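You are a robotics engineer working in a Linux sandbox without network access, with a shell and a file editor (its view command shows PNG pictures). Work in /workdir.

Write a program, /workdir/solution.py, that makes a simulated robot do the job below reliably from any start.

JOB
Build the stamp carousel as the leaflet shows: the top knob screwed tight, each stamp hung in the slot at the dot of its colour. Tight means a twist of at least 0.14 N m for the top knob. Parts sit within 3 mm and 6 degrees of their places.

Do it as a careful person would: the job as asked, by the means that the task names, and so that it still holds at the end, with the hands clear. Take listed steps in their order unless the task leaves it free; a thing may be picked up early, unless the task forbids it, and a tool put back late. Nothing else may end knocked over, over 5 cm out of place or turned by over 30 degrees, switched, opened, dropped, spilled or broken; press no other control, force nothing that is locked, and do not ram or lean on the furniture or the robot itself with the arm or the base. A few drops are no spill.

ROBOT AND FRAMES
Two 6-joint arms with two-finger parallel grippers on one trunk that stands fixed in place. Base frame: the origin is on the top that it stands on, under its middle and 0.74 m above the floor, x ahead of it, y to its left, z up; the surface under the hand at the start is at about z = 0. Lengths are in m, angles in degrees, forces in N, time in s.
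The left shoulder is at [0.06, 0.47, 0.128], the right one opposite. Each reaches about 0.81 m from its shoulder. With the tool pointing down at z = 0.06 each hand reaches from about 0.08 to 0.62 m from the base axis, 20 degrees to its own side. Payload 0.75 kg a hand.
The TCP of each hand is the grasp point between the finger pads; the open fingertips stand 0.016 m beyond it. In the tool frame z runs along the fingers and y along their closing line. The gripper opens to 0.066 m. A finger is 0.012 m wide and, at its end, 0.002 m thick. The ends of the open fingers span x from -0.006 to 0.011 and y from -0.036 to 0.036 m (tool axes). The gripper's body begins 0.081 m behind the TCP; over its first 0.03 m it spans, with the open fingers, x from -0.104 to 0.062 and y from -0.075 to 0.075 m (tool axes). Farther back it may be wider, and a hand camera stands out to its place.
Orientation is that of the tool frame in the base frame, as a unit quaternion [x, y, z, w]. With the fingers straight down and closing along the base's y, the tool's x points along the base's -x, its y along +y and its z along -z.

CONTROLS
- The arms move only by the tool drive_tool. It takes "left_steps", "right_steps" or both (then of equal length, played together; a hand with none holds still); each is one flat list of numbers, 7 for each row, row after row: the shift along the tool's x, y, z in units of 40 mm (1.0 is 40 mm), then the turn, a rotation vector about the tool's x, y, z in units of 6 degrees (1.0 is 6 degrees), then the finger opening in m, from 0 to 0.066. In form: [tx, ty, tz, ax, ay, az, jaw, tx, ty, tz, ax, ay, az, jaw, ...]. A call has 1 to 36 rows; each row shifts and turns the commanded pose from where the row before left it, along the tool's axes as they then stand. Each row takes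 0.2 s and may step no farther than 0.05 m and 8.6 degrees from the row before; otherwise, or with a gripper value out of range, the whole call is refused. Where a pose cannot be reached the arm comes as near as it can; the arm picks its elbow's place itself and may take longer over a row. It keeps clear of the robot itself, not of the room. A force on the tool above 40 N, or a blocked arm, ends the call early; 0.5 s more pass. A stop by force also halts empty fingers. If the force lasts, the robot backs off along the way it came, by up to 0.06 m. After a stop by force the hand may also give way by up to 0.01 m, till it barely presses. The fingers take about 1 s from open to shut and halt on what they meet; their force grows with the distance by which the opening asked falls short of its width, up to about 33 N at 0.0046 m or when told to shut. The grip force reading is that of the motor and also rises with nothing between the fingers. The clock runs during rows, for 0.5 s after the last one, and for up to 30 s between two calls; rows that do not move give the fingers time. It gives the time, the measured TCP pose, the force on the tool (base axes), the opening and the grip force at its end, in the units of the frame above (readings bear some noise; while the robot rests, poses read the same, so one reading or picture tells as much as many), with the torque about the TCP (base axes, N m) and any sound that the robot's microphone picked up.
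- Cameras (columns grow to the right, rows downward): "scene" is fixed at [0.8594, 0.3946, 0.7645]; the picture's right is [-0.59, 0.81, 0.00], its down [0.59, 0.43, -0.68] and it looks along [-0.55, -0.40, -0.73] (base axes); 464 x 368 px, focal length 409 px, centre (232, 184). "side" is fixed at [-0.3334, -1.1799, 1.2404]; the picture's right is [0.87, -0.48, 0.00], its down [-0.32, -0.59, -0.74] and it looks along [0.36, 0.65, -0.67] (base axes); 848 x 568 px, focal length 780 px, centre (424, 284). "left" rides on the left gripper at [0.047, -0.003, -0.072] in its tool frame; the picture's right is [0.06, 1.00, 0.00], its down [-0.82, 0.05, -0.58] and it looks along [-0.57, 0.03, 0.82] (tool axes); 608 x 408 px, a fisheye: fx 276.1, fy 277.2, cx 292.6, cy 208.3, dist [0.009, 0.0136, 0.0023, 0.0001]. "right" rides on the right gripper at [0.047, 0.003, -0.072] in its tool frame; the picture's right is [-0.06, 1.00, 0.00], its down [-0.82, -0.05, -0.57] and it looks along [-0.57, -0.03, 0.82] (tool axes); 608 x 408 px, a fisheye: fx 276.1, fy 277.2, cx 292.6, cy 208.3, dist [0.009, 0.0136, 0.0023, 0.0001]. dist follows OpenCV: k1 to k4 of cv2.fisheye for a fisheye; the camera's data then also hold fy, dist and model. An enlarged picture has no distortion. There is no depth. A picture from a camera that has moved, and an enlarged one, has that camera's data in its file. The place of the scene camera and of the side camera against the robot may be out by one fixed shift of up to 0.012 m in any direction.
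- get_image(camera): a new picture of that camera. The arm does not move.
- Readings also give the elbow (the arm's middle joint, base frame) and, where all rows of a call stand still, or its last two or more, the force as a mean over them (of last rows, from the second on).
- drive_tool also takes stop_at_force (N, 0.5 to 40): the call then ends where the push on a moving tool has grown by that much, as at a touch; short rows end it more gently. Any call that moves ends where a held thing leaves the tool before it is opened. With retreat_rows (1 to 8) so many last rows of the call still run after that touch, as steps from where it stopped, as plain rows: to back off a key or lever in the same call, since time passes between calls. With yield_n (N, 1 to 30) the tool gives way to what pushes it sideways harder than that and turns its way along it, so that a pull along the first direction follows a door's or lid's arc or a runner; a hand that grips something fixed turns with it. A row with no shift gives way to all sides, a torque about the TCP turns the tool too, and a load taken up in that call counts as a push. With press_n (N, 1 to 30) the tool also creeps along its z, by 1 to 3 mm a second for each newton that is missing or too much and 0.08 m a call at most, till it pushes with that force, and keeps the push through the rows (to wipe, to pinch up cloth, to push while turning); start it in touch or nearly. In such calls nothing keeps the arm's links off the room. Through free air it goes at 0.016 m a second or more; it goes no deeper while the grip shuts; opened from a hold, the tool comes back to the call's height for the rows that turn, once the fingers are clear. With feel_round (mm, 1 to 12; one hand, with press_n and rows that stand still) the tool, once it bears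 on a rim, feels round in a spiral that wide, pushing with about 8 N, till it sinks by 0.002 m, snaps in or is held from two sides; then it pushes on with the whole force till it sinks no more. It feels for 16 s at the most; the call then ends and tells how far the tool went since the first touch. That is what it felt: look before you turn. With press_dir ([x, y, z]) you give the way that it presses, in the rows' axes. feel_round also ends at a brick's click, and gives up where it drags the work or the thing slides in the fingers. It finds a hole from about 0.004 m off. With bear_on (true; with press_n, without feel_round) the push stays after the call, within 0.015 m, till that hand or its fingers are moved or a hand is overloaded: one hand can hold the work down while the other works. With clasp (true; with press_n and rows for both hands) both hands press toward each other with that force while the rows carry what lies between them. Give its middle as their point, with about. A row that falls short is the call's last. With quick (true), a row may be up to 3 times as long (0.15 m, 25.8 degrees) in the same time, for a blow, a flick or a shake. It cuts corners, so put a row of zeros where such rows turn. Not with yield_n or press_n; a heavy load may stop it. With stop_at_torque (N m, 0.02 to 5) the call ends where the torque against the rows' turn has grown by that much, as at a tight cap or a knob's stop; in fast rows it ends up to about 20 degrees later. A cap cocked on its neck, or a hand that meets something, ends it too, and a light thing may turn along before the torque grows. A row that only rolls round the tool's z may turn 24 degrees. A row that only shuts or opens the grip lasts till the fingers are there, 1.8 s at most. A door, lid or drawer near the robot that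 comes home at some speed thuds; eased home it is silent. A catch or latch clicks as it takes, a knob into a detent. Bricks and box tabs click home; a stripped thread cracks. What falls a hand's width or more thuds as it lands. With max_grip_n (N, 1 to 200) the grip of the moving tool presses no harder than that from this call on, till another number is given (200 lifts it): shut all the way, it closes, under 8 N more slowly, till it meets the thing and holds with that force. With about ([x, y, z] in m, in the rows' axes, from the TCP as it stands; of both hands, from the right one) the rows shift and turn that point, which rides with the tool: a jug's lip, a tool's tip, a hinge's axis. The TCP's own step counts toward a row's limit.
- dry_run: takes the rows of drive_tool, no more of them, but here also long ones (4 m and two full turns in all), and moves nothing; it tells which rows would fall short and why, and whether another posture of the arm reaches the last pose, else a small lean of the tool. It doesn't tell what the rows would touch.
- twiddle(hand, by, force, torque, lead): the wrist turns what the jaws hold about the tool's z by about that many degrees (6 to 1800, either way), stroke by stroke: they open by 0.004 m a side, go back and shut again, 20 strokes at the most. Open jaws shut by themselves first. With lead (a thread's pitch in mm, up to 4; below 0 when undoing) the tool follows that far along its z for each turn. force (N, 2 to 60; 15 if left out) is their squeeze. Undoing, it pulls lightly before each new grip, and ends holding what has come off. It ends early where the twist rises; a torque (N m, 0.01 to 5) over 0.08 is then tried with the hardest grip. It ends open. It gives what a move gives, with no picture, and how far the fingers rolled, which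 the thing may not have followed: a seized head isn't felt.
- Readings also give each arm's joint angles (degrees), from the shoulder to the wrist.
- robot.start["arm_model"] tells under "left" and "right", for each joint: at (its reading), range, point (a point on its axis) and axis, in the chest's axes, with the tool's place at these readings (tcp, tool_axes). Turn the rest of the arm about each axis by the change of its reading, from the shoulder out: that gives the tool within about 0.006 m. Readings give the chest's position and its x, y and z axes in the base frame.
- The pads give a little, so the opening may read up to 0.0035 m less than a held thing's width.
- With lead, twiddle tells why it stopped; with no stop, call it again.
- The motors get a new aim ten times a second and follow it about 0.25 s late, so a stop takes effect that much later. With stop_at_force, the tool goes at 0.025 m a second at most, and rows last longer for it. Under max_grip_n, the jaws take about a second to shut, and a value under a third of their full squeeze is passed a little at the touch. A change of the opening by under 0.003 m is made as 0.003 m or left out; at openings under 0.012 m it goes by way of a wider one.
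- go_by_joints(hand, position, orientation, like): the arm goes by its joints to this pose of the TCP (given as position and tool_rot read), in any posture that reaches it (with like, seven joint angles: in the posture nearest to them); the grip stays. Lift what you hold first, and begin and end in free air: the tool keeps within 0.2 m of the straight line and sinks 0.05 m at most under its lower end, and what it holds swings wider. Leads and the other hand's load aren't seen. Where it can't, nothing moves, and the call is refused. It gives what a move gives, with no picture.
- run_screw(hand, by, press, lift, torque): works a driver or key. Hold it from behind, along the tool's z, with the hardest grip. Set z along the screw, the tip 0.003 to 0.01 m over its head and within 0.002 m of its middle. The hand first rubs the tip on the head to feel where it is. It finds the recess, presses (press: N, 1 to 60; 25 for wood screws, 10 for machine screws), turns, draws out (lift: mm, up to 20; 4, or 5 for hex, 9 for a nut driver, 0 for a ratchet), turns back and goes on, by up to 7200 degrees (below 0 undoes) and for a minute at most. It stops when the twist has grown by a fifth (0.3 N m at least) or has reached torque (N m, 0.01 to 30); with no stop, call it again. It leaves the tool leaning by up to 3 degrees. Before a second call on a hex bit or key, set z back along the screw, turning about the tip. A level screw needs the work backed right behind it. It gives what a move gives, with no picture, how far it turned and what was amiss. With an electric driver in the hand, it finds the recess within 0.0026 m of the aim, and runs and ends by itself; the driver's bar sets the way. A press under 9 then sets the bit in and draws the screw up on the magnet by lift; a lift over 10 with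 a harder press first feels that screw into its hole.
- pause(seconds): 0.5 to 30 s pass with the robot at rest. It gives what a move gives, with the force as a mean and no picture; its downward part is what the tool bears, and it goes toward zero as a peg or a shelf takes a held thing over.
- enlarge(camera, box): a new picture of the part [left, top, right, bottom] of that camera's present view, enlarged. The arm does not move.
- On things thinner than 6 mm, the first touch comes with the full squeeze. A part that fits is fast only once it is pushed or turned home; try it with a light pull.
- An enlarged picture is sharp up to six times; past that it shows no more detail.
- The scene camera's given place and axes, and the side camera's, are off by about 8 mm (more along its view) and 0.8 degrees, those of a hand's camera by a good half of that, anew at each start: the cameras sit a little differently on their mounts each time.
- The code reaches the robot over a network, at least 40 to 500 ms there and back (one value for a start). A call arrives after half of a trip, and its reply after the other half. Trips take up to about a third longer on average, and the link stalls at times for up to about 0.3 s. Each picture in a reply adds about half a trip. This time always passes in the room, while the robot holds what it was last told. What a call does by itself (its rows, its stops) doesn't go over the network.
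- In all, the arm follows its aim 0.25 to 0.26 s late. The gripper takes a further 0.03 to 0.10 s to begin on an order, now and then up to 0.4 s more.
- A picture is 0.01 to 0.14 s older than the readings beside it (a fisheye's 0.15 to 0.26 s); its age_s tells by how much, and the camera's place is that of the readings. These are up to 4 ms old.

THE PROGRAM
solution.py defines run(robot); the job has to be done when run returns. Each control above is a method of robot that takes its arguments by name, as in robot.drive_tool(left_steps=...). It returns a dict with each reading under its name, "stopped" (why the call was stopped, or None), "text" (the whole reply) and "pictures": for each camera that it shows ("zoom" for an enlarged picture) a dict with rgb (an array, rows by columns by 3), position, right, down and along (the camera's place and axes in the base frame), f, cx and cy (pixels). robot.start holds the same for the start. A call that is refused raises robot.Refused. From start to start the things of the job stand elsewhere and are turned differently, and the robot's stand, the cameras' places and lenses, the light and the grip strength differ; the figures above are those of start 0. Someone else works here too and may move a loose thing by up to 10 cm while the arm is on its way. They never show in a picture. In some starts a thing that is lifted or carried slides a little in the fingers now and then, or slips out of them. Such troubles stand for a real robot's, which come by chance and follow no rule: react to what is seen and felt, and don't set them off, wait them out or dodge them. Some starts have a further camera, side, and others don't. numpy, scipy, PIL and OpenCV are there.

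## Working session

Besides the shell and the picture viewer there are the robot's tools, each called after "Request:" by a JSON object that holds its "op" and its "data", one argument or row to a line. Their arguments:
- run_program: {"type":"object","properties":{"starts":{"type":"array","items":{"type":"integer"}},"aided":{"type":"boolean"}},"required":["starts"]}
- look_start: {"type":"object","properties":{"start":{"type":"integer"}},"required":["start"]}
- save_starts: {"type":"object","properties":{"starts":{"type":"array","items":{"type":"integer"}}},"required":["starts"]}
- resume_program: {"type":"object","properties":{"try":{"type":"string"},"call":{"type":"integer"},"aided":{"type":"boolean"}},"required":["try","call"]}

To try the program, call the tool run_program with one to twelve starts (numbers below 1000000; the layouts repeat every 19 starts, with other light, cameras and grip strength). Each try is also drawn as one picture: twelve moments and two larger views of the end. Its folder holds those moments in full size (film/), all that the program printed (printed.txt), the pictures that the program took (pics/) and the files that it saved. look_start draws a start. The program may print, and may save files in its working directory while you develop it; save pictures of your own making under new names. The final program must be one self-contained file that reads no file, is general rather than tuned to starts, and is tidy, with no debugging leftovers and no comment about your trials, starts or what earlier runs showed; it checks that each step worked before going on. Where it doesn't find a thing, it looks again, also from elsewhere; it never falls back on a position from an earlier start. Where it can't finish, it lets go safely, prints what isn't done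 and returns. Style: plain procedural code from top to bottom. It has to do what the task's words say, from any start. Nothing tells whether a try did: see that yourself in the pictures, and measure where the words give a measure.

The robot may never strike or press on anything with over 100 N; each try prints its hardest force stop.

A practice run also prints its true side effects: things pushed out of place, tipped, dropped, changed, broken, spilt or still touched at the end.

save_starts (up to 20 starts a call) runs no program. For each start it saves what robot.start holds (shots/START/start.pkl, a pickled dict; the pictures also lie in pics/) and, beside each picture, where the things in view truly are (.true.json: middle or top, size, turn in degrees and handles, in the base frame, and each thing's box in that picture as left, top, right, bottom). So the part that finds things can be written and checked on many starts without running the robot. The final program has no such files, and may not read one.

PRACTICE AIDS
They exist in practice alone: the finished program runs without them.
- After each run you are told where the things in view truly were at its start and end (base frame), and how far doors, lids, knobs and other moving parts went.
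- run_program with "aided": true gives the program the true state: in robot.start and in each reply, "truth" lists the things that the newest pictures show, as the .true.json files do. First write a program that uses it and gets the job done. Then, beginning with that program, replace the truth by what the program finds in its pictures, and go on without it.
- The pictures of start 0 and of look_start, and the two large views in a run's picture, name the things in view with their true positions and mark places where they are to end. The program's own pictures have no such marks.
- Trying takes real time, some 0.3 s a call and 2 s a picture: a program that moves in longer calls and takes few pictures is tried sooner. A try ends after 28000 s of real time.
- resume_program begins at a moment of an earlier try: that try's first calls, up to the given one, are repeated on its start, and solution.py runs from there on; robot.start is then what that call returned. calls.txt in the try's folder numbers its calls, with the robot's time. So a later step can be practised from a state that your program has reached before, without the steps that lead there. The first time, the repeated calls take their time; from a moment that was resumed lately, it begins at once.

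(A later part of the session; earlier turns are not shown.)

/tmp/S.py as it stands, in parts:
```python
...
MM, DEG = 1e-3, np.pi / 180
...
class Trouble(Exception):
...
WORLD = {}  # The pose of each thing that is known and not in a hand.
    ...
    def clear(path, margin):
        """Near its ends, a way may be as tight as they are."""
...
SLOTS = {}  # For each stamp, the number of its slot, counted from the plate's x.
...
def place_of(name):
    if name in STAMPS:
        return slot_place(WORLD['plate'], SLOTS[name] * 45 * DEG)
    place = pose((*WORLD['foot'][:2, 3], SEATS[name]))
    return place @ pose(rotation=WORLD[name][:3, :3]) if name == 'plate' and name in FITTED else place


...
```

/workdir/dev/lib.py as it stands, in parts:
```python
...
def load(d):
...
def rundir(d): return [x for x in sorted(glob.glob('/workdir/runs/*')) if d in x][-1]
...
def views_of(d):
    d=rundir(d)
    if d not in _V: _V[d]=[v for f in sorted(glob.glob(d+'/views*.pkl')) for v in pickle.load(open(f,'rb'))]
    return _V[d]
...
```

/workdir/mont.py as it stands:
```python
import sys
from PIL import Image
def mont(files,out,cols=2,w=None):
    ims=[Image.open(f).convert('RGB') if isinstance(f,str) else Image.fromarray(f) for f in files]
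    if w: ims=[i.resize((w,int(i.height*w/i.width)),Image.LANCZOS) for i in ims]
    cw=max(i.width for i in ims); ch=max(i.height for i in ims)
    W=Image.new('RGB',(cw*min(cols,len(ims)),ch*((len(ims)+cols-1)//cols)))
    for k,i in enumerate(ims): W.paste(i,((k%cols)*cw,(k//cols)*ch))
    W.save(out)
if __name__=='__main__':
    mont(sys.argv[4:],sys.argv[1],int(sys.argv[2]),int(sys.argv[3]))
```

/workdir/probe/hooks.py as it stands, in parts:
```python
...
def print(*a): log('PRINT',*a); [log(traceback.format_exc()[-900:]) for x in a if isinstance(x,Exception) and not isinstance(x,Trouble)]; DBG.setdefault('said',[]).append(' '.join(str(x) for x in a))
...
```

```bash
cd /workdir && cat > t103.py <<'E'
import numpy as np
D={255:([.244,-.043],-137,[[0.2,-0.085],[0.243,-0.104],[0.287,-0.088],[0.305,-0.045],[0.291,-0.001],[0.246,0.019],[0.201,0.004],[0.182,-0.04]]),
256:([.234,-.045],-136,[[0.189,-0.087],[0.232,-0.106],[0.277,-0.088],[0.296,-0.046],[0.278,-0.003],[0.235,0.017],[0.191,0.002],[0.172,-0.042]]),
257:([.211,.007],-134,[[0.169,-0.036],[0.214,-0.054],[0.257,-0.036],[0.272,0.008],[0.256,0.051],[0.21,0.068],[0.168,0.05],[0.15,0.007]]),
258:([.229,-.041],-132,[[0.188,-0.086],[0.233,-0.103],[0.275,-0.083],[0.291,-0.037],[0.271,0.005],[0.225,0.021],[0.182,0],[0.167,-0.043]]),
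260:([.265,-.044],-143,[[0.216,-0.081],[0.257,-0.105],[0.303,-0.092],[0.327,-0.052],[0.316,-0.006],[0.273,0.018],[0.228,0.007],[0.204,-0.034]]),
261:([.234,-.049],-137,[[0.189,-0.09],[0.232,-0.11],[0.276,-0.093],[0.296,-0.051],[0.279,-0.008],[0.236,0.011],[0.192,-0.001],[0.173,-0.046]]),
262:([.231,-.034],-136,[[0.188,-0.076],[0.232,-0.095],[0.276,-0.079],[0.294,-0.036],[0.277,0.009],[0.232,0.029],[0.189,0.012],[0.17,-0.032]]),
263:([.215,-.023],-131,[[0.175,-0.069],[0.22,-0.084],[0.261,-0.064],[0.277,-0.02],[0.258,0.023],[0.21,0.038],[0.167,0.017],[0.153,-0.027]]),
264:([.229,-.042],-135,[[0.186,-0.086],[0.231,-0.103],[0.274,-0.085],[0.293,-0.041],[0.275,0.002],[0.228,0.02],[0.186,0],[0.168,-0.042]]),
265:([.231,-.036],-136,[[0.188,-0.079],[0.23,-0.096],[0.274,-0.079],[0.293,-0.037],[0.278,0.007],[0.231,0.026],[0.188,0.01],[0.17,-0.034]])}
for s,(c,a,P) in D.items():
    P=(np.array(P)-c)*1e3; A=np.radians(a+45*np.arange(8)); u=np.c_[np.cos(A),np.sin(A)]
    print(s,'R',np.round((P*u).sum(1),1),'tang',np.round(u[:,0]*P[:,1]-u[:,1]*P[:,0],1))
E
python t103.py; grep -n "SLOT_RADIUS\|def slot_place" -A2 src/i_carousel.py | head -20; awk '$2>455 && $2<560' runs/057_start258/calls.txt | tr '\n' ';'; ls runs/057_start258/pics | sed -n '150,200p' | tr '\n' ' '
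```

```text
255 R [60.8 61.  62.2 61.  63.  62.  63.7 62.1] tang [ 0.7  1.1  0.8  0.1 -1.3  0.2 -0.6 -0.8]
256 R [61.5 61.  60.8 62.  60.8 62.  63.7 62. ] tang [-1.  -0.9  1.1  0.1 -0.4  0.1 -1.7 -1.9]
257 R [60.1 61.  63.  61.  62.9 61.  60.8 61. ] tang [-0.3  1.9  1.  -0.1 -1.8 -0.1 -1.1 -1.1]
258 R [60.9 62.1 62.3 62.1 62.3 62.1 62.4 62. ] tang [-0.4  0.7 -0.4  0.7 -0.4  0.7  1.  -1.2]
260 R [61.4 61.5 61.2 62.5 63.6 62.5 63.  61.8] tang [ 0.1  0.6  1.5  0.7 -0.3  0.7 -1.1 -1.4]
261 R [60.9 61.  60.8 62.  60.9 60.  63.7 61.1] tang [-0.7  0.1  0.7  0.2 -0.7  0.1 -2.  -0.9]
262 R [60.1 61.  63.6 63.  63.  63.  62.3 61. ] tang [ 0.3  2.1  1.1 -0.9 -1.   0.1 -1.7 -0.9]
263 R [61.  61.2 61.6 62.1 62.9 61.2 62.5 62.1] tang [-0.   0.7 -0.8 -1.3 -2.3  0.7  1.3 -0.3]
264 R [61.5 61.  62.2 64.  63.6 62.  60.1 61. ] tang [ 0.7  2.   1.4  1.  -1.4  1.   0.7  0. ]
265 R [60.8 60.  60.8 62.  63.7 62.  63.  61. ] tang [ 1.1  0.   1.1  0.1 -1.7  1.1 -1.  -0.9]
9:def slot_place(plate, heading):
10-    """The pose of a stamp that hangs at this angle from the plate's x."""
11-    return plate @ turn(EZ * heading) @ pose((HANG_RADIUS, 0, PLATE_THICKNESS - HEAD_UNDERSIDE))
204 457.3 s drive_tool;205 458.3 s go_by_joints;206 458.6 s enlarge;207 460.5 s drive_tool;208 462.4 s drive_tool;209 462.6 s get_image;210 463.1 s enlarge;211 469.9 s drive_tool;212 470.9 s go_by_joints;213 475.9 s drive_tool;214 476.2 s enlarge;215 478.6 s drive_tool;216 478.8 s enlarge;217 480.6 s drive_tool;218 482.2 s drive_tool;219 483.9 s drive_tool;220 486.4 s drive_tool;221 488.3 s drive_tool;222 493.1 s drive_tool;223 497.4 s drive_tool;224 497.6 s get_image;225 501.1 s drive_tool;226 501.4 s get_image;227 505.1 s drive_tool;228 505.4 s get_image;229 509.7 s drive_tool;230 509.9 s get_image;231 518.1 s drive_tool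;232 519.3 s drive_tool;233 519.5 s get_image;234 523.8 s drive_tool;235 524.0 s get_image;236 529.8 s drive_tool;237 533.2 s go_by_joints;238 538.0 s drive_tool;239 538.3 s enlarge;240 540.7 s drive_tool;241 541.0 s enlarge;242 543.1 s drive_tool;243 544.4 s drive_tool;244 546.2 s drive_tool;245 548.1 s drive_tool;246 548.4 s enlarge;247 554.8 s drive_tool;248 555.0 s enlarge;249 558.3 s drive_tool;250 558.6 s enlarge;260_right.png 262_right.json 262_right.png 264_right.json 264_right.png 266_right.json 266_right.png 269_right.json 269_right.png 272_right.json 272_right.png 276_zoom.json 276_zoom.png 278_zoom.json 278_zoom.png 283_zoom.json 283_zoom.png 286_zoom.json 286_zoom.png 288_zoom.json 288_zoom.png 290_zoom.json 290_zoom.png 297_zoom.json 297_zoom.png 299_zoom.json 299_zoom.png 302_zoom.json 302_zoom.png 306_right.json 306_right.png 307_zoom.json 307_zoom.png 310_zoom.json 310_zoom.png 312_zoom.json 312_zoom.png 317_zoom.json 317_zoom.png 319_zoom.json 319_zoom.png 321_zoom.json 321_zoom.png 324_zoom.json 324_zoom.png 328_zoom.json 328_zoom.png 332_zoom.json 332_zoom.png 341_zoom.json 341_zoom.png 
```

```bash
cd /workdir; grep -n "HANG_RADIUS" src/*.py
```

```text
src/i_carousel.py:4:HANG_RADIUS, HEAD_UNDERSIDE = 0.0618, 0.044
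src/i_carousel.py:11:    return plate @ turn(EZ * heading) @ pose((HANG_RADIUS, 0, PLATE_THICKNESS - HEAD_UNDERSIDE))
```

```bash
cd /workdir && ls runs/057_start258/pics | grep png | sed -n '55,80p' | tr '\n' ' '; cat src/i_carousel.py
```

```text
189_left.png 196_left.png 199_left.png 201_left.png 204_left.png 207_zoom.png 210_zoom.png 215_zoom.png 217_zoom.png 219_zoom.png 222_zoom.png 228_zoom.png 230_zoom.png 234_zoom.png 237_zoom.png 240_zoom.png 243_left.png 244_zoom.png 249_zoom.png 251_zoom.png 260_right.png 262_right.png 264_right.png 266_right.png 269_right.png 272_right.png # ---------------------------------------------------------------- the carousel

SEATS = {'column': 0.02, 'bearing': 0.08, 'plate': 0.09, 'collar': 0.114, 'dish': 0.134, 'knob': 0.155}
HANG_RADIUS, HEAD_UNDERSIDE = 0.0618, 0.044
FITTED = []  # The parts that are on the carousel.
SLOTS = {}  # For each stamp, the number of its slot, counted from the plate's x.


def slot_place(plate, heading):
    """The pose of a stamp that hangs at this angle from the plate's x."""
    return plate @ turn(EZ * heading) @ pose((HANG_RADIUS, 0, PLATE_THICKNESS - HEAD_UNDERSIDE))


def place_of(name):
    if name in STAMPS:
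        return slot_place(WORLD['plate'], SLOTS[name] * 45 * DEG)
    place = pose((*WORLD['foot'][:2, 3], SEATS[name]))
    return place @ pose(rotation=WORLD[name][:3, :3]) if name == 'plate' and name in FITTED else place


def move_carousel(point):
    """Notes that the rod stands at this point, with everything that is on it."""
    WORLD['foot'] = pose((*point[:2], 0))
    for name in FITTED:
        WORLD[name] = place_of(name)


def dot_misses(plate, views):
    """For each stamp and slot, how far the dot's colour is from the stamp's; zero where no view shows the dot."""
    misses = np.zeros((len(STAMPS), 8))
    for slot, dot in enumerate(dot_middles()):
        shown = []
        for view in views:
            pixels = project(view, apply(plate, ring(3.5 * MM, 0, 10)[0] + dot))
            shown += list(tints(view, pixels)[sample(view['clear'], pixels) > 0.9])
        if len(shown) > 5:
            misses[:, slot] = [np.log(1 + paint_miss(name, np.median(shown, axis=0))) for name in STAMPS]
    return misses


def read_dots(views):
    """Notes which slot is whose. Until all its dots have been seen, the plate counts as not found."""
    misses = dot_misses(WORLD['plate'], best_views(views, 'plate', WORLD['plate']))
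    if misses.any(0).all():
        SLOTS.update(zip(STAMPS, linear_sum_assignment(misses)[1]))
    else:
        del WORLD['plate']


def fit_plate(guess, views):
    """The pose of the plate on the rod. It has turned by whole slots only if its dots clearly say so."""
    fits = [fit('plate', guess @ turn(EZ * angle * DEG), views, (8, 8, 2), (1.5, 1.5, 10), WIDE)
            for angle in (0, -11, 11, 22)]
    plate = max(fits, key=lambda frame: evidence('plate', frame, views))
    plate = plate @ turn(EZ * np.round(difference(plate, guess)[5] / (45 * DEG)) * 45 * DEG)
    misses = dot_misses(plate, views)
    costs = [sum(misses[k, (SLOTS[name] + step) % 8] for k, name in enumerate(STAMPS)) + 4 * (step > 0)
             for step in range(8)]
    return plate @ turn(EZ * np.argmin(costs) * 45 * DEG)


def base_part():
    """The part by which the carousel is best seen from above."""
    return 'plate' if 'plate' in FITTED else 'foot'


def locate_carousel(guess, views):
    """Fits the carousel near the guess and notes where it is. Returns its base part's pose, or None."""
    name = base_part()
    hiding = FITTED[3:] if name == 'plate' else FITTED
    if np.linalg.norm(guess[:3, 3] - WORLD[name][:3, 3]) > 0.01:
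        hiding = []
    views = [without(view, hiding + [arm['load'] for arm in ARMS.values() if arm['load']]) for view in views]
    frame = fit_plate(guess, views) if name == 'plate' else fit(name, guess, views, (10, 10, 1.5), 0.5, WIDE)
    supports, shares = np.transpose([edge_support(view, name, frame) for view in views])
    if supports @ shares < 0.45 * max(shares.sum(), 0.1):
        return None
    WORLD[name] = frame
    move_carousel(frame[:3, 3])
    return frame


def check_carousel(robot, hand):
    frame = locate_carousel(WORLD[base_part()], [look(robot, hand)])
    if frame is None:
        raise Trouble('the carousel is not where it was')
    return frame


def seen_on_carousel(name, views):
    """The part's pose if the views show it on the rod or in its slot, else None."""
    place = place_of(name)
    if name in STAMPS:
        shape, shift = 'head', (4, 4, 0.7)
        guesses = [place @ pose((out * MM, aside * MM, 0)) for out in (-2, 0, 3, 6, 10, 15) for aside in (-1, 1)]
    else:
        shape, shift = name, (1, 1, 4)
        guesses = [pose(EZ * rise) @ place for rise in np.arange(0, ROD_TIP - place[2, 3], 0.005)]
    if name == 'plate':
        guesses = [guess @ turn(EZ * angle * DEG) for guess in guesses[::2] for angle in range(0, 45, 9)]
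    frame = max((fit(shape, guess, views, shift, 1.5, NARROW) for guess in guesses),
                key=lambda frame: quality(shape, frame, views))
    if not recognised(name, frame, views, shape):
        return None
    return fit_plate(frame, views) if name == 'plate' else frame


def is_mounted(name, frame):
    """Whether a part in this pose sits on the rod or hangs in a slot."""
    return 'foot' in WORLD and middle(name, frame)[2] > 0.048 and not is_lying(frame) and \
        np.linalg.norm((frame - WORLD['foot'])[:2, 3]) < (0.085 if name in STAMPS else 0.006)


def is_on_carousel(name):
    return name in WORLD and is_mounted(name, WORLD[name])


def note_part(name, views):
    """Notes where on the carousel the views show the part, and counts it as fitted if that is its place."""
    frame = seen_on_carousel(name, views)
    if frame is None:
        if is_on_carousel(name):
            del WORLD[name]
        return
    WORLD[name] = frame
    height = EZ * HEAD_UNDERSIDE * (name in STAMPS)
    miss = apply(inverse(place_of(name)) @ frame, height) - height
    home = miss[0] < 1.5 * MM if name in STAMPS else miss[2] < 2.2 * MM
    if home and np.abs(miss).max() < 3.2 * MM and name != 'knob':
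        WORLD[name] = level(frame, frame[2, 3])
        FITTED.append(name)
        move_carousel(WORLD['foot'][:3, 3])
```

```bash
cd /workdir && time python t69.py 056_start240 056_start247 056_start248 056_start249 056_start250 056_start251 056_start252 056_start253 056_start254 056_start259; cat dev/lib.py; cat probe/hooks.py
```

```text
(1, '1out', 1) br 60.9(10)
(1, '2slot', 1) br 61.3(10)
(1, '2slot', 2) br 61.3(10)
(1, '3free', 1) br 61.3(10)
(2, '1out', 1) br 61.3(10) wh 61.4(10)
(2, '2slot', 1) br 61.9(10) wh 62.5(10)
(2, '2slot', 2) br 61.9(10) wh 62.5(10)
(2, '3free', 1) br 61.7(10) wh 62.2(10)
(3, '1out', 1) br 61.7(10) wh 62.2(10) pu 61.3(10)
(3, '2slot', 1) br 62.3(10) wh 63.0(10) pu 62.0(10)
(3, '2slot', 2) br 62.3(10) wh 63.0(10) pu 62.0(10)
(3, '3free', 1) br 62.4(10) wh 63.0(10) pu 62.0(10)
(4, '1out', 1) br 62.4(10) wh 63.0(10) pu 62.0(10) bl 61.5(10)
(4, '2slot', 1) br 62.6(10) wh 63.8(10) pu 62.9(10) bl 62.1(10)
(4, '2slot', 2) br 62.6(10) wh 63.8(10) pu 63.0(10) bl 62.0(10)
(4, '3free', 1) br 62.5(10) wh 63.8(10) pu 63.0(10) bl 62.1(10)
(5, '1out', 1) br 62.5(10) wh 63.8(10) pu 63.0(10) bl 62.1(10) gr 61.0(10)
(5, '2slot', 1) br 62.3(10) wh 64.0(10) pu 64.0(10) bl 63.0(10) gr 61.5(10)
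(5, '2slot', 2) br 62.2(10) wh 64.0(10) pu 63.9(10) bl 63.0(10) gr 61.6(10)
(5, '3free', 1) br 62.4(10) wh 64.2(10) pu 64.0(10) bl 62.9(10) gr 61.4(10)
(6, '1out', 1) br 62.4(10) wh 64.2(10) pu 64.0(10) bl 62.9(10) gr 61.4(10) ye 61.6(10)
(6, '2slot', 1) br 61.8(10) wh 64.2(10) pu 64.4(10) bl 63.7(10) gr 62.3(10) ye 61.8(10)
(6, '2slot', 2) br 61.8(10) wh 64.2(10) pu 64.3(10) bl 63.9(10) gr 62.2(10) ye 61.6(10)
(6, '3free', 1) br 61.8(10) wh 64.1(10) pu 64.5(10) bl 63.9(10) gr 62.2(10) ye 61.7(10)
(7, '1out', 1) br 61.8(10) wh 64.1(10) pu 64.5(10) bl 63.9(10) gr 62.2(10) ye 61.7(10) or 61.2(10)
(7, '2slot', 1) br 61.8(10) wh 64.1(10) pu 64.5(10) bl 63.9(10) gr 62.2(10) ye 61.7(10) or 61.2(10)
(7, '2slot', 2) br 61.8(10) wh 64.0(10) pu 64.6(10) bl 63.9(10) gr 62.3(10) ye 61.7(10) or 61.2(10)
(7, '3free', 1) br 61.9(10) wh 63.9(10) pu 64.3(10) bl 63.8(10) gr 62.3(10) ye 61.7(10) or 61.4(10)
import sys,pickle,glob,time,importlib,types
import numpy as np, cv2
sys.path.insert(0,'/workdir')
from mont import mont
np.set_printoptions(precision=2,suppress=True,linewidth=200)
src=''.join(open(f).read() for f in sorted(glob.glob('/workdir/src/*.py')))
open('/tmp/S.py','w').write(src); sys.path.insert(0,'/tmp')
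import S
from S import *
def load(d):
    L=pickle.load(open(d+'/log.pkl','rb')); ARMS.clear(); views=[]; fingers={}; truth={}
    for l in L:
        h=l['hand']
        if h not in ARMS: ARMS[h]=dict(errors=np.zeros(12),given_mount=l['given'],mount=l['given'],load=None)
        ARMS[h].update(q=l['q'],width=l['w']); v=make_view(h,l['pic']); v['truth']=l['truth']
        for t in l['truth'] or []: truth[t['name']+(str(t['centre']) if t['name']=='round stamp' else '')]=t
        if l['kind']=='fingers': fingers[h]=v
        else: views.append(v)
    return views,fingers,list(truth.values())
def draw(view,items,scale=1,mask=False,gain=1.3):
    im=np.clip(view['rgb']*gain,0,255).astype(np.uint8)
    if mask: im[view['clear']<.5,0]=110
    im=cv2.resize(im,None,fx=scale,fy=scale,interpolation=cv2.INTER_CUBIC)
    for name,frame in items:
        for u in shown_edges(view,name,frame)[1]:
            cv2.circle(im,tuple(int(round(v*16)) for v in (u+.5)*scale-.5),10,(255,0,255),-1,cv2.LINE_AA,4)
    return im
def loadcal(d):
    V,F,T=load(d); C=pickle.load(open(d+'/cal.pkl','rb'))
    for h in SIDE: ARMS[h]['errors'],ARMS[h]['mount']=C[h]
    for v in V: place_camera(v)
    return V,T
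def kindof(t): return {'round stamp':'stamp','carousel parts board':'parts board','stamp board':'stamp board'}.get(t['name'],t['name'].split()[-1])
def trueframe(t):
    k=kindof(t); R=Rotation.from_euler('xz',[t['tilt'],t['yaw']],degrees=True).as_matrix()
    if k in BOARDS or k=='leaflet': return pose((*t['centre'][:2],0))@turn(EZ*(t['yaw']+90)*DEG)
    return pose(t['centre'],R)@pose(-EZ*t['size'][2]/2)
def crop(view,name,frame,half=30,scale=4,plain=False):
    u=np.clip(project(view,middle(name,frame)[None])[0].astype(int),half,np.array(view['rgb'].shape[1::-1])-half)
    return draw(view,[] if plain else [(name,frame)],scale)[(u[1]-half)*scale:(u[1]+half)*scale,(u[0]-half)*scale:(u[0]+half)*scale]
def rundir(d): return [x for x in sorted(glob.glob('/workdir/runs/*')) if d in x][-1]
_V={}
def views_of(d):
    d=rundir(d)
    if d not in _V: _V[d]=[v for f in sorted(glob.glob(d+'/views*.pkl')) for v in pickle.load(open(f,'rb'))]
    return _V[d]
def enter(r):
    ARMS.update({h:dict(a) for h,a in r['arms'].items()}); ARMS[r['hand']]=dict(r['arm']); WORLD.clear(); WORLD.update(r['world']); FITTED[:]=r['fitted']; SLOTS.update(r['slots'])
    v=make_view(r['hand'],dict(r['pic'],rgb=cv2.imdecode(r['pic']['rgb'],1))); v['call']=r['call']; v['truth']=r['truth']; return v
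def state(d,call): return enter([v for v in views_of(d) if v['call']<=call][-1])
def survey_of(d,upto=None):
    """the survey's views with the final calibration, WORLD as after the survey, and the truth"""
    st=pickle.load(open(rundir(d)+'/states.pkl','rb')); n=min(st); rs=[r for r in views_of(d) if r['call']<=n]; T={}
    vs=[enter(r) for r in rs]
    for v in vs:
        for t in v['truth'] or []: T[t['name']+(str(t['centre']) if t['name']=='round stamp' else '')]=t
    a,w,f,s=st[n]; ARMS.update(a); WORLD.clear(); WORLD.update(w); FITTED[:]=f; SLOTS.update(s)
    for v in vs: place_camera(v)
    return vs,list(T.values())
def near_crops(vs,point,items=(),n=4,half=34,scale=4):
    point=np.array(point,float); out=[]
    for v in sorted(vs,key=lambda v:np.linalg.norm(v['camera'][:3,3]-point)):
        u=project(v,point[None])
        if sample(v['clear'],u)[0]>.5 and len(out)<n:
            u=np.clip(u[0].astype(int),half,np.array(v['rgb'].shape[1::-1])-half)
            out.append(draw(v,items,scale)[(u[1]-half)*scale:(u[1]+half)*scale,(u[0]-half)*scale:(u[0]+half)*scale])
    return np.hstack(out+[np.zeros_like(out[0])]*(n-len(out)))
def surveys(sel=None):
    for d in sorted(glob.glob('/workdir/runs/*/views0.pkl')):
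        d=d.split('/')[-2]
        if views_of(d)[0]['call']<20 and (not sel or d.split('start')[1] in sel): yield (d,*survey_of(d))
        _V.clear()


import pickle, time, traceback
DBG=dict(views=[],n=0,truth=None,verbose=True,states={})
_mv=make_view
def make_view(hand,picture):
    v=_mv(hand,picture); a=ARMS[hand]; DBG['view']=v
    DBG['views'].append(dict(hand=hand,pic=dict(picture,rgb=cv2.imencode('.jpg',picture['rgb'],[cv2.IMWRITE_JPEG_QUALITY,96,cv2.IMWRITE_JPEG_SAMPLING_FACTOR,cv2.IMWRITE_JPEG_SAMPLING_FACTOR_444])[1]),arm={k:(x.copy() if hasattr(x,'copy') else x) for k,x in a.items()},arms={h:dict(b) for h,b in ARMS.items()},world=dict(WORLD),fitted=list(FITTED),slots=dict(SLOTS),call=DBG['n'],truth=DBG['truth']))
    return v
class Spy:
    def __init__(s,r): s.r=r; s.start=r.start; s.Refused=r.Refused
    def __getattr__(s,k):
        def f(**kw):
            DBG['n']+=1; out=getattr(s.r,k)(**kw)
            if 'left_position' in out: DBG['last']=out
            if out.get('truth'): DBG['truth']=out['truth']
            if out.get('stopped'): log('STOPPED',k,out['stopped'][:150])
            if 'feel_round' in kw or k in('twiddle','go_by_joints') and DBG.get('job'):
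                log(k,'t=%.0f'%out['clock'],[l for l in out['text'].split('\n') if not l.startswith(('left_','right_','chest','clock','stopped')) and 'joints allow' not in l],force(kw.get('hand') or ('left' if 'left_steps' in kw else 'right')))
            for l in out['text'].split('\n'):
                head=''.join(c for c in l[:24] if c.isalpha())[:14]
                if any(w in l.lower() for w in ('sound','heard','thud','crack','click','microphone')): log('SOUND',l[:120])
                elif (head not in SEEN or 'out of reach' in l) and not l.startswith(('left_','right_','chest','clock')): SEEN.add(head); log('TEXT',l[:120])
            return out
        return f
LOG=[]; T0=time.time(); SEEN=set()
def log(*a): LOG.append('%d '%DBG['n']+' '.join(str(x) for x in a))
def mark(tag):
    import copy; DBG['states'][DBG['n']]=copy.deepcopy((ARMS,WORLD,FITTED,SLOTS)); log('=====',tag,'t=%.0f'%DBG.get('last',{}).get('clock',0),'cpu=%.0f wall=%.0f'%(time.process_time(),time.time()-T0))
def dump():
    [pickle.dump(DBG['views'][k:k+100],open('views%d.pkl'%(k//100),'wb')) for k in range(0,len(DBG['views']),100)]; pickle.dump(DBG['states'],open('states.pkl','wb')); open('log.txt','w').write('\n'.join(LOG)+'\n')
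def fmt(v,n=1): return '['+' '.join(f'{x:.{n}f}' for x in v)+']'
def d6(d): return fmt(d[:3]/MM)+fmt(d[3:]/DEG)
def tru(word): return [(t['centre'],t['tilt'],t['yaw']) for t in DBG['truth'] or [] if word in t['name']]
def force(h): r=DBG['last']; return fmt(r[h+'_wrist_force'],0)+f" w{r[h+'_gripper_width']*1e3:.1f} g{r[h+'_finger_force']:.0f}"
def wrap(fname,after=None,before=None):
    orig=globals()[fname]
    def f(*a,**k):
        pre=before(*a,**k) if before else None
        out=orig(*a,**k)
        if after: after(out,pre,*a,**k)
        return out
    globals()[fname]=f
wrap('slide',lambda out,pre,robot,h,goal,*a,**k: log('  slide',h[0],fmt(goal[:3,3]/MM,0),'short',d6(out),force(h)))
wrap('measure_load',lambda out,pre,robot,h: log('  load',ARMS[h]['load'],d6(np.r_[ARMS[h]['held'][:3,3]-pre[:3,3],difference(pre,ARMS[h]['held'])[3:]]),out,'sup %.2f'%edge_support(dict(DBG['view'],camera=ARMS[h]['mount']),ARMS[h]['load'],ARMS[h]['held'])[0]),lambda robot,h: ARMS[h]['held'])
wrap('edge_support',lambda out,*a,**k: DBG.update(sup=out[0]))
wrap('refine',lambda out,pre,name,guess,views: len(views)==1 and DBG.get('job') and log('  refine',name,'q %.2f'%out[0],fmt((middle(name,out[1])-middle(name,guess))/MM) if kind(name) in SECTIONS else '',fmt(np.cross(guess[:3,2],out[1][:3,2])/DEG)))
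wrap('locate_carousel',lambda out,pre,*a: log('  carousel',None if out is None else fmt((out[:3,3]-pre[:3,3])/MM)+' tilt'+fmt(out[:2,2]/DEG)+' yaw %.1f'%(difference(pre,out)[5]/DEG),'sup %.2f'%DBG['sup']),lambda *a: WORLD[base_part()])
wrap('find_rod',lambda out,pre,*a: log('  rod',fmt(out/MM),'moved',fmt((out-pre[:3,3]-EZ*ROD_TIP)/MM),'sup %.2f'%DBG['sup']),lambda *a: WORLD['foot'])
wrap('best_shove',lambda out,pre,name: log(' SHOVE',name,fmt(middle(name,WORLD[name])/MM,0),fmt(WORLD[name][:3,2],2),None if out is None else (out[0],fmt(out[1][:3,3]/MM,0),fmt(out[2][:3,3]/MM,0),fmt(out[1][:3,2],2))))
wrap('next_carry',lambda out,pre,name: out[0] is None or log(' carry',name,out[0][:2],'lean %.0f'%(out[0][2]/DEG),'from',fmt(middle(name,WORLD[name])/MM,0),fmt(WORLD[name][:3,2],2),'rest',None if out[2] is None else fmt(middle(name,out[2])/MM,0)+fmt(out[2][:3,2],2)))
wrap('survey',lambda out,*a: (DBG.update(job=True),log('survey missing',[n for n in SEARCH_ORDER if n not in WORLD],[int(v) for v in SLOTS.values()])))
def restore(blob,n):
    import base64
    a,w,f,s=pickle.loads(base64.b64decode(blob)); ARMS.update(a); [b.setdefault('keep_off',.013) for b in a.values()]; WORLD.update(w); FITTED.extend(f); SLOTS.update(s); DBG.update(n=n,job=True)
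wrap('set_jaw',lambda out,pre,robot,h,o,**k: log('  jaw %.0f'%(o/MM),force(h)))
wrap('roll',lambda out,pre,robot,h,angle,*a,**k: log('  roll %.0f'%(angle/DEG),'q6 %.0f'%(ARMS[h]['q'][5]/DEG),'tz %.2f'%out[h+'_torque'][2],force(h)))
wrap('find_knob',lambda out,pre,*a: log('  knob',fmt(WORLD['knob'][:3,3]/MM),'sup %.2f'%DBG['sup'],tru('knob'),tru('foot')))
def finish(e=None):
    if e is not None: log(repr(e) if isinstance(e,Trouble) else traceback.format_exc()[-900:]); _print(repr(e))
    mark('end'); dump(); _print(' | '.join(DBG.get('said',[]))[:600])
_print=print
def print(*a): log('PRINT',*a); [log(traceback.format_exc()[-900:]) for x in a if isinstance(x,Exception) and not isinstance(x,Trouble)]; DBG.setdefault('said',[]).append(' '.join(str(x) for x in a))
wrap('carry_out',lambda *a: None,lambda robot,name: mark(name))
wrap('note_part',lambda out,pre,name,views: log('  noted',name,name in FITTED,DBG.get('miss'),'sup %.2f'%DBG['sup']))
wrap('seen_on_carousel',lambda out,pre,name,views: DBG.update(miss=None if out is None else fmt((apply(out,EZ*HEAD_UNDERSIDE*(name in STAMPS))-apply(place_of(name),EZ*HEAD_UNDERSIDE*(name in STAMPS)))@place_of(name)[:3,:3]/MM)))
wrap('review',lambda out,pre,*a: log('  review',out,'missing',[n for n in SEARCH_ORDER if n not in WORLD]))
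wrap('next_turn',lambda out,pre,h,name,held,*a: a or log(' turn',name,out[1],'@%.0f'%(np.arctan2(*place_of(out[1])[1::-1,0])/DEG),'%+.0f'%(out[2]/DEG)))
wrap('look_in_slot',lambda out,pre,robot,h,slot: log('  in slot',fmt((inverse(place_of(slot))@frame_of(ARMS[h]['load'])@pose(EZ*HEAD_UNDERSIDE))[:3,3]/MM-[0,0,44]),'slip',fmt((ARMS[h]['held']-pre)[:3,3]/MM)),lambda robot,h,slot: ARMS[h]['held'])
_travel=travel
def travel(robot,hand,goal):
    p=route(hand,goal)
    if p is None: log('NOROUTE',fmt(goal[:3,3]/MM,0)); pickle.dump((ARMS,WORLD,FITTED,SLOTS,hand,goal),open('fail%d.pkl'%DBG['n'],'wb'))
    run_path(robot,hand,p,True)
real	0m0.859s
user	0m0.864s
sys	0m0.131s
```

```bash
cd /workdir && cat > t104.py <<'E'
"""final check: measured radial miss against the truth"""
from dev.lib import *
import dev.lib as LB,re
E=[]
for d in sys.argv[1:]:
    L=open(rundir(d)+'/log.txt').read().split('\n')
    i=[k for k,l in enumerate(L) if 'noted red True' in l][0]
    out=[];last=None
    for l in L[i+1:]:
        m=re.match(r'(\d+)\s+noted (\w+) (\w+) \[(.*)\]',l)
        if not m: continue
        c=int(m[1]); n=m[2]; miss=np.array(m[4].split(),float)
        r=[v for v in views_of(d) if v['call']<=c][-1]; T=r['truth']; WORLD.update(r['world']); SLOTS.update(r['slots'])
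        P=[t for t in T if 'plate' in t['name']]
        if not P: continue
        cc=np.array(P[0]['centre']); R=[np.linalg.norm((t['centre']-cc)[:2])/MM for t in T if t['name']=='round stamp' and np.linalg.norm((t['centre']-cc-place_of(n)[:3,0]*.062)[:2])<.03]
        if c!=last: out.append('\n   %d%s'%(c,r['hand'][0]))
        last=c
        if R: out.append('%s %.1f/%.1f%s'%(n[:2],61.8+miss[0],R[0],'' if m[3]=='True' else '*')); E.append((61.8+miss[0],R[0]))
    print(d,' '.join(out)); LB._V.clear()
E=np.array(E); print(len(E),np.mean(E[:,0]-E[:,1]),np.std(E[:,0]-E[:,1]),np.polyfit(E[:,0]-62,E[:,1]-62,1))
E
python t104.py 056_start240 056_start247 056_start248 056_start249 056_start250 056_start251 056_start252 056_start253 056_start254 056_start259
```

```text
056_start240 
   520r br 62.0/62.1 wh 64.6/65.2* gr 62.5/63.1 ye 61.9/62.3 or 61.0/62.1 re 61.8/62.3 
   523l pu 64.7/65.1* bl 64.1/64.5* 
   543l wh 61.3/61.6 
   564l pu 61.1/61.0 
   585l bl 62.8/63.7 
   587l br 62.0/62.1 wh 61.3/61.6 pu 61.0/61.0 bl 62.9/63.7 gr 62.6/63.1 re 62.3/62.3 
   590r ye 61.9/62.3 or 60.9/62.1
056_start247 
   621r br 61.3/62.5 wh 63.3/63.4 gr 62.4/62.4 ye 60.8/61.1 or 60.6/61.4 re 61.0/61.2 
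   624l pu 63.4/63.5* bl 63.1/63.3 
   645l pu 60.3/61.3 
   647l br 61.3/61.5 wh 63.3/63.4* pu 60.3/61.3 bl 63.0/63.3 gr 62.6/62.4 re 61.4/62.0 
   650r ye 60.8/61.1 or 60.6/61.4 
   670l wh 61.4/62.6 
   672l br 61.3/61.5 wh 61.6/62.6 pu 60.3/61.3 bl 63.0/63.3 gr 62.4/62.4 re 61.4/62.0 
   675r ye 60.8/61.1 or 60.6/61.4
056_start248 
   535r br 60.9/61.0 wh 64.4/64.4* gr 61.1/61.1 ye 60.5/61.6 or 60.6/61.0 re 60.5/61.6 
   538l pu 64.1/64.0* bl 63.5/63.6* 
   557l wh 60.6/60.8 
   576l pu 60.5/61.0 
   595l bl 62.1/62.2 
   597l br 61.0/61.0 wh 60.7/60.8 pu 60.5/61.1 bl 62.2/62.2 gr 61.0/61.0 re 60.8/61.6 
   600r ye 60.5/60.8 or 60.5/61.0
056_start249 
   591r br 62.5/63.0 wh 63.5/63.7* gr 61.8/62.0 ye 60.6/61.5 or 61.1/62.0 re 60.7/61.5 
   594l pu 64.7/65.0* bl 63.2/62.9 
   613l wh 61.6/62.2 
   632l pu 60.7/62.0 
   634l br 62.5/63.1 wh 61.7/62.3 pu 60.6/62.0 bl 63.2/63.7 gr 62.0/62.0 re 60.9/60.2 
   637r ye 60.6/60.1 or 61.1/61.1
056_start250 
   567r br 60.3/60.0 wh 63.7/63.6* gr 62.2/63.0 ye 62.0/62.9 or 61.2/62.0 re 60.0/60.1 
   570l pu 63.3/63.0* bl 63.5/63.6* 
   589l wh 60.9/61.5 
   609l pu 61.8/62.0 
   629l bl 61.6/61.6 
   631l br 60.3/61.0 wh 61.1/61.6 pu 61.7/62.0 bl 61.6/61.6 gr 62.3/62.0 re 60.3/60.1 
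   634r ye 62.1/62.9 or 61.2/62.0
056_start251 
   519r br 60.5/61.1 wh 62.5/62.3 gr 63.0/63.0 ye 61.0/61.5 or 60.1/61.0 re 60.4/61.5 
   522l pu 63.2/63.1 bl 63.6/64.4* 
   542r bl 61.8/61.6 
   544r br 60.5/61.1 wh 62.5/62.3 gr 63.0/63.0 ye 61.0/61.5 or 60.1/61.0 re 60.4/60.8 
   547l pu 63.3/63.1 bl 61.3/61.6
056_start252 
   513r br 62.9/63.0 wh 64.7/65.1* gr 61.7/62.0 ye 62.1/62.2 or 60.6/61.0 re 60.9/62.2 
   516l pu 64.6/65.0* bl 63.4/63.7* 
   537l wh 61.2/61.5 
   556l pu 61.0/61.0 
   575l bl 62.5/62.9 
   577l br 62.9/63.0 wh 61.2/61.5 pu 61.2/61.0 bl 62.6/62.9 gr 61.7/62.0 re 61.4/62.2 
   580r ye 62.1/62.2 or 60.5/61.0
056_start253 
   613r br 60.8/61.4 wh 62.1/62.6 gr 61.6/61.3 ye 60.8/61.0 or 60.4/60.3 re 60.8/61.2 
   616l pu 64.7/65.4* bl 63.6/64.0* 
   636l pu 61.3/62.2 
   659r bl 61.7/60.8 
   661r br 60.7/61.8 wh 62.2/63.0 gr 61.6/61.5 ye 60.9/61.2 or 60.4/60.7 re 60.7/61.6 
   664l pu 61.3/61.4 bl 61.2/60.8
056_start254 
   572r br 61.1/62.3 wh 64.4/65.3* gr 62.5/62.2 ye 60.2/60.9 or 60.3/61.1 re 60.4/61.0 
   575l pu 63.9/64.2* bl 62.8/63.1 
   595l wh 60.0/61.0 
   614l pu 61.9/62.1 
   616l br 61.0/62.3 wh 60.2/61.0 pu 62.0/62.1 bl 62.9/62.5 gr 62.6/62.3 re 60.8/61.7 
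   619r ye 60.2/60.2 or 60.3/61.1
056_start259 
   514r br 61.8/62.1 wh 63.2/63.8 gr 62.2/63.1 ye 61.9/62.3 or 61.5/62.0 re 60.2/60.1 
   517l pu 64.1/65.1* bl 64.1/64.4* 
   536l pu 61.8/62.3 
   556l bl 63.2/63.9 
   558l br 61.8/62.3 wh 63.4/64.0* pu 61.9/62.3 bl 63.3/63.9 gr 62.0/62.3 re 60.2/60.3 
   561r ye 61.9/62.4 or 61.5/62.1 
   582l wh 60.9/61.7 
   584l br 61.8/62.4 wh 61.2/61.7 pu 61.9/62.3 bl 63.2/63.9 gr 61.9/62.3 re 60.3/60.3 
   587r ye 61.9/62.5 or 61.5/62.2
200 -0.4006102926479307 0.42146482129874796 [0.92 0.38]
```

```bash
cd /workdir && python - <<'E'
import cv2,numpy as np
d='runs/057_start258/pics/'
ims=[cv2.resize(cv2.imread(d+f+'_zoom.png'),(330,330)) for f in ('249','251','276','278')]
cv2.imwrite('/tmp/a.png',np.hstack(ims))
import json
for f in ('249','251','276','278'):
    j=json.load(open(d+f+'_zoom.json')); print(f,{k:np.round(v,3).tolist() if not isinstance(v,str) else v for k,v in j.items() if k in('position','along','right','cx','cy','f')})
E
ls runs | head -20; ls dev pics | head -80
```

```text
249 {'position': [0.361, -0.4, 0.159], 'right': [-0.219, 0.976, 0.016], 'along': [0.537, 0.135, -0.833], 'f': 983.6, 'cx': 304.3, 'cy': 630.4}
251 {'position': [0.36, -0.398, 0.123], 'right': [-0.215, 0.976, 0.016], 'along': [0.543, 0.134, -0.829], 'f': 758.2, 'cx': 312.9, 'cy': 475.3}
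276 {'position': [0.36, -0.396, 0.159], 'right': [-0.136, 0.99, 0.017], 'along': [0.546, 0.09, -0.833], 'f': 993.1, 'cx': 310.6, 'cy': 626.9}
278 {'position': [0.359, -0.395, 0.124], 'right': [-0.136, 0.991, 0.015], 'along': [0.551, 0.089, -0.83], 'f': 772.3, 'cx': 304.1, 'cy': 478.8}
002_start2
003_start2
004_start2
005_start3
006_start15
006_start3
006_start5
007_start10
007_start3
008_start19
008_start21
008_start25
009_start19
009_start21
009_start22
009_start25
009_start26
009_start29
009_start30
009_start31
dev:
ed.py
kin.py
lib.py
mv.py
rep.py
self.npz
self.pkl
solution_039.py
solution_045.py
solution_057.py
src_ctx10_a
src_ctx11_a
vis.py

pics:
a.png
b.png
```

View /tmp/a.png

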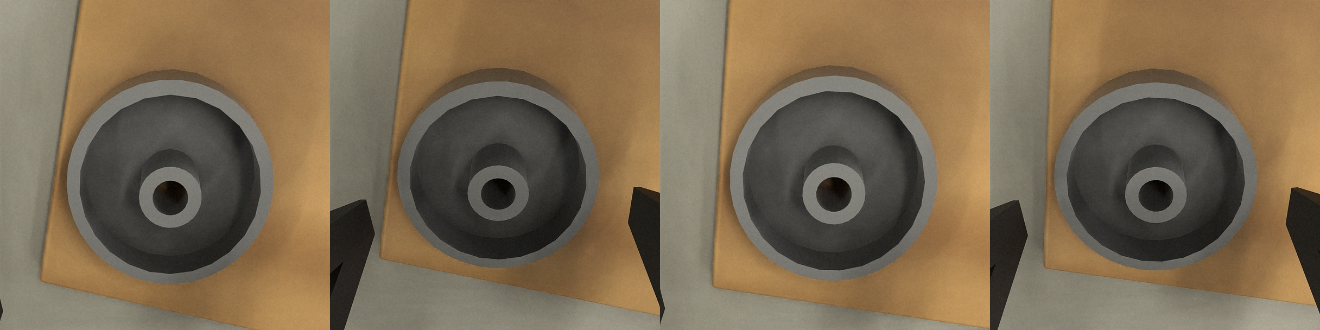

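```bash
cd /workdir && cat > solution.py <<'E'
def run(robot):
    s=robot.start
    print({k:s[k] for k in s if k.startswith('right_') or k in('clock','stopped')})
    robot.get_image(camera='right')
    r=robot.pause(seconds=1)
    print({k:r[k] for k in r if k.startswith('right_') or k in('clock','stopped')})
E
```

```text
(no output)
```

Request:
{"op": "resume_program", "data": {
  "try": "057_start258",
  "call": 219
}}

```text
start 258: the program ran to its end; ended at 486 s after 2 calls; force stops 0; side effects: sc dish is still touched; picture: runs/058_start258/film.png
truly, at the start (base frame, m): carousel foot middle [0.365, 0.01, 0.083], turned -90.0 degrees; chrome column middle [0.394, 0.404, 0.01], turned 177.0 degrees; brass bearing middle [0.341, 0.325, 0.013], turned -87.0 degrees; slotted plate middle [0.353, 0.213, 0.02], turned -87.0 degrees; teal collar middle [0.281, 0.322, 0.018], turned -87.0 degrees; clip dish middle [0.4, -0.388, 0.018], turned -90.0 degrees; round stamp middle [0.4, -0.2, 0.04], turned -90.0 degrees; round stamp middle [0.32, -0.258, 0.04], turned -90.0 degrees; round stamp middle [0.505, -0.277, 0.013], turned -89.0 degrees; round stamp middle [0.32, -0.142, 0.04], turned -90.0 degrees; round stamp middle [0.305, -0.325, 0.04], turned 44.0 degrees; round stamp middle [0.4, -0.258, 0.04], turned -90.0 degrees; round stamp middle [0.32, -0.2, 0.04], turned -90.0 degrees; round stamp middle [0.4, -0.142, 0.04], turned -90.0 degrees; top knob middle [0.32, -0.388, 0.019], turned 0.0 degrees; carousel parts board middle [0.345, 0.245, 0.004], turned -87.0 degrees
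truly, at the end (base frame, m): carousel foot middle [0.226, -0.04, 0.083], turned -89.0 degrees; chrome column middle [0.226, -0.04, 0.05], turned -51.0 degrees; brass bearing middle [0.226, -0.04, 0.085], turned -75.0 degrees; slotted plate middle [0.226, -0.04, 0.102], turned -115.0 degrees; teal collar middle [0.226, -0.04, 0.124], turned -128.0 degrees; clip dish middle [0.4, -0.388, 0.018], turned -90.0 degrees; round stamp middle [0.4, -0.2, 0.04], turned -90.0 degrees; round stamp middle [0.32, -0.258, 0.04], turned -90.0 degrees; round stamp middle [0.505, -0.277, 0.013], turned -89.0 degrees; round stamp middle [0.32, -0.142, 0.04], turned -90.0 degrees; round stamp middle [0.305, -0.325, 0.04], turned 44.0 degrees; round stamp middle [0.4, -0.258, 0.04], turned -90.0 degrees; round stamp middle [0.32, -0.2, 0.04], turned -90.0 degrees; round stamp middle [0.4, -0.142, 0.04], turned -90.0 degrees; top knob middle [0.32, -0.388, 0.019], turned 0.0 degrees; stamp board middle [0.355, -0.27, 0.004], turned -90.0 degrees
{'stopped': None, 'clock': 483.9, 'right_position': [0.4034, -0.3874, 0.0265], 'right_tool_rot': [-0.136, 0.991, 0.006, -0.011], 'right_wrist_force': [1.7, 0.0, 4.2], 'right_mean force': [1.39, 0.1, 3.64], 'right_torque': [-0.18, 0.13, 0.08], 'right_gripper_width': 0.0479, 'right_finger_force': 32.9, 'right_joint angles': [13.1, 11.8, 0.0, 115.8, 1.0, 53.5, -3.2], 'right_elbow': [0.177, -0.443, 0.409]}
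{'stopped': None, 'clock': 486.1, 'right_position': [0.4034, -0.3873, 0.0265], 'right_tool_rot': [-0.136, 0.991, 0.006, -0.011], 'right_wrist_force': [2.3, 0.5, 5.5], 'right_mean force': [2.2, 0.57, 4.71], 'right_torque': [-0.23, 0.11, 0.03], 'right_gripper_width': 0.0479, 'right_finger_force': 32.9, 'right_joint angles': [13.1, 11.8, 0.0, 115.8, 1.1, 53.5, -3.2], 'right_elbow': [0.177, -0.443, 0.409]}
```

```bash
cd /workdir && cp dev/solution_057.py solution.py; ls runs/058*/pics; for d in runs/056*; do grep -A12 "===== dish" $d/log.txt | grep "jaw 0"; done
```

```text
256_right.json
256_right.png
194   jaw 0 [-3 0 3] w48.3 g33
203   jaw 0 [3 0 3] w50.7 g31
177   jaw 0 [0 1 6] w49.0 g28
199   jaw 0 [3 0 3] w49.8 g24
194   jaw 0 [-4 -0 4] w50.4 g30
188   jaw 0 [3 1 4] w50.4 g33
183   jaw 0 [-4 -0 2] w50.1 g25
211   jaw 0 [-0 -0 5] w50.0 g27
182   jaw 0 [1 0 5] w50.3 g33
175   jaw 0 [-1 1 2] w49.1 g32
```

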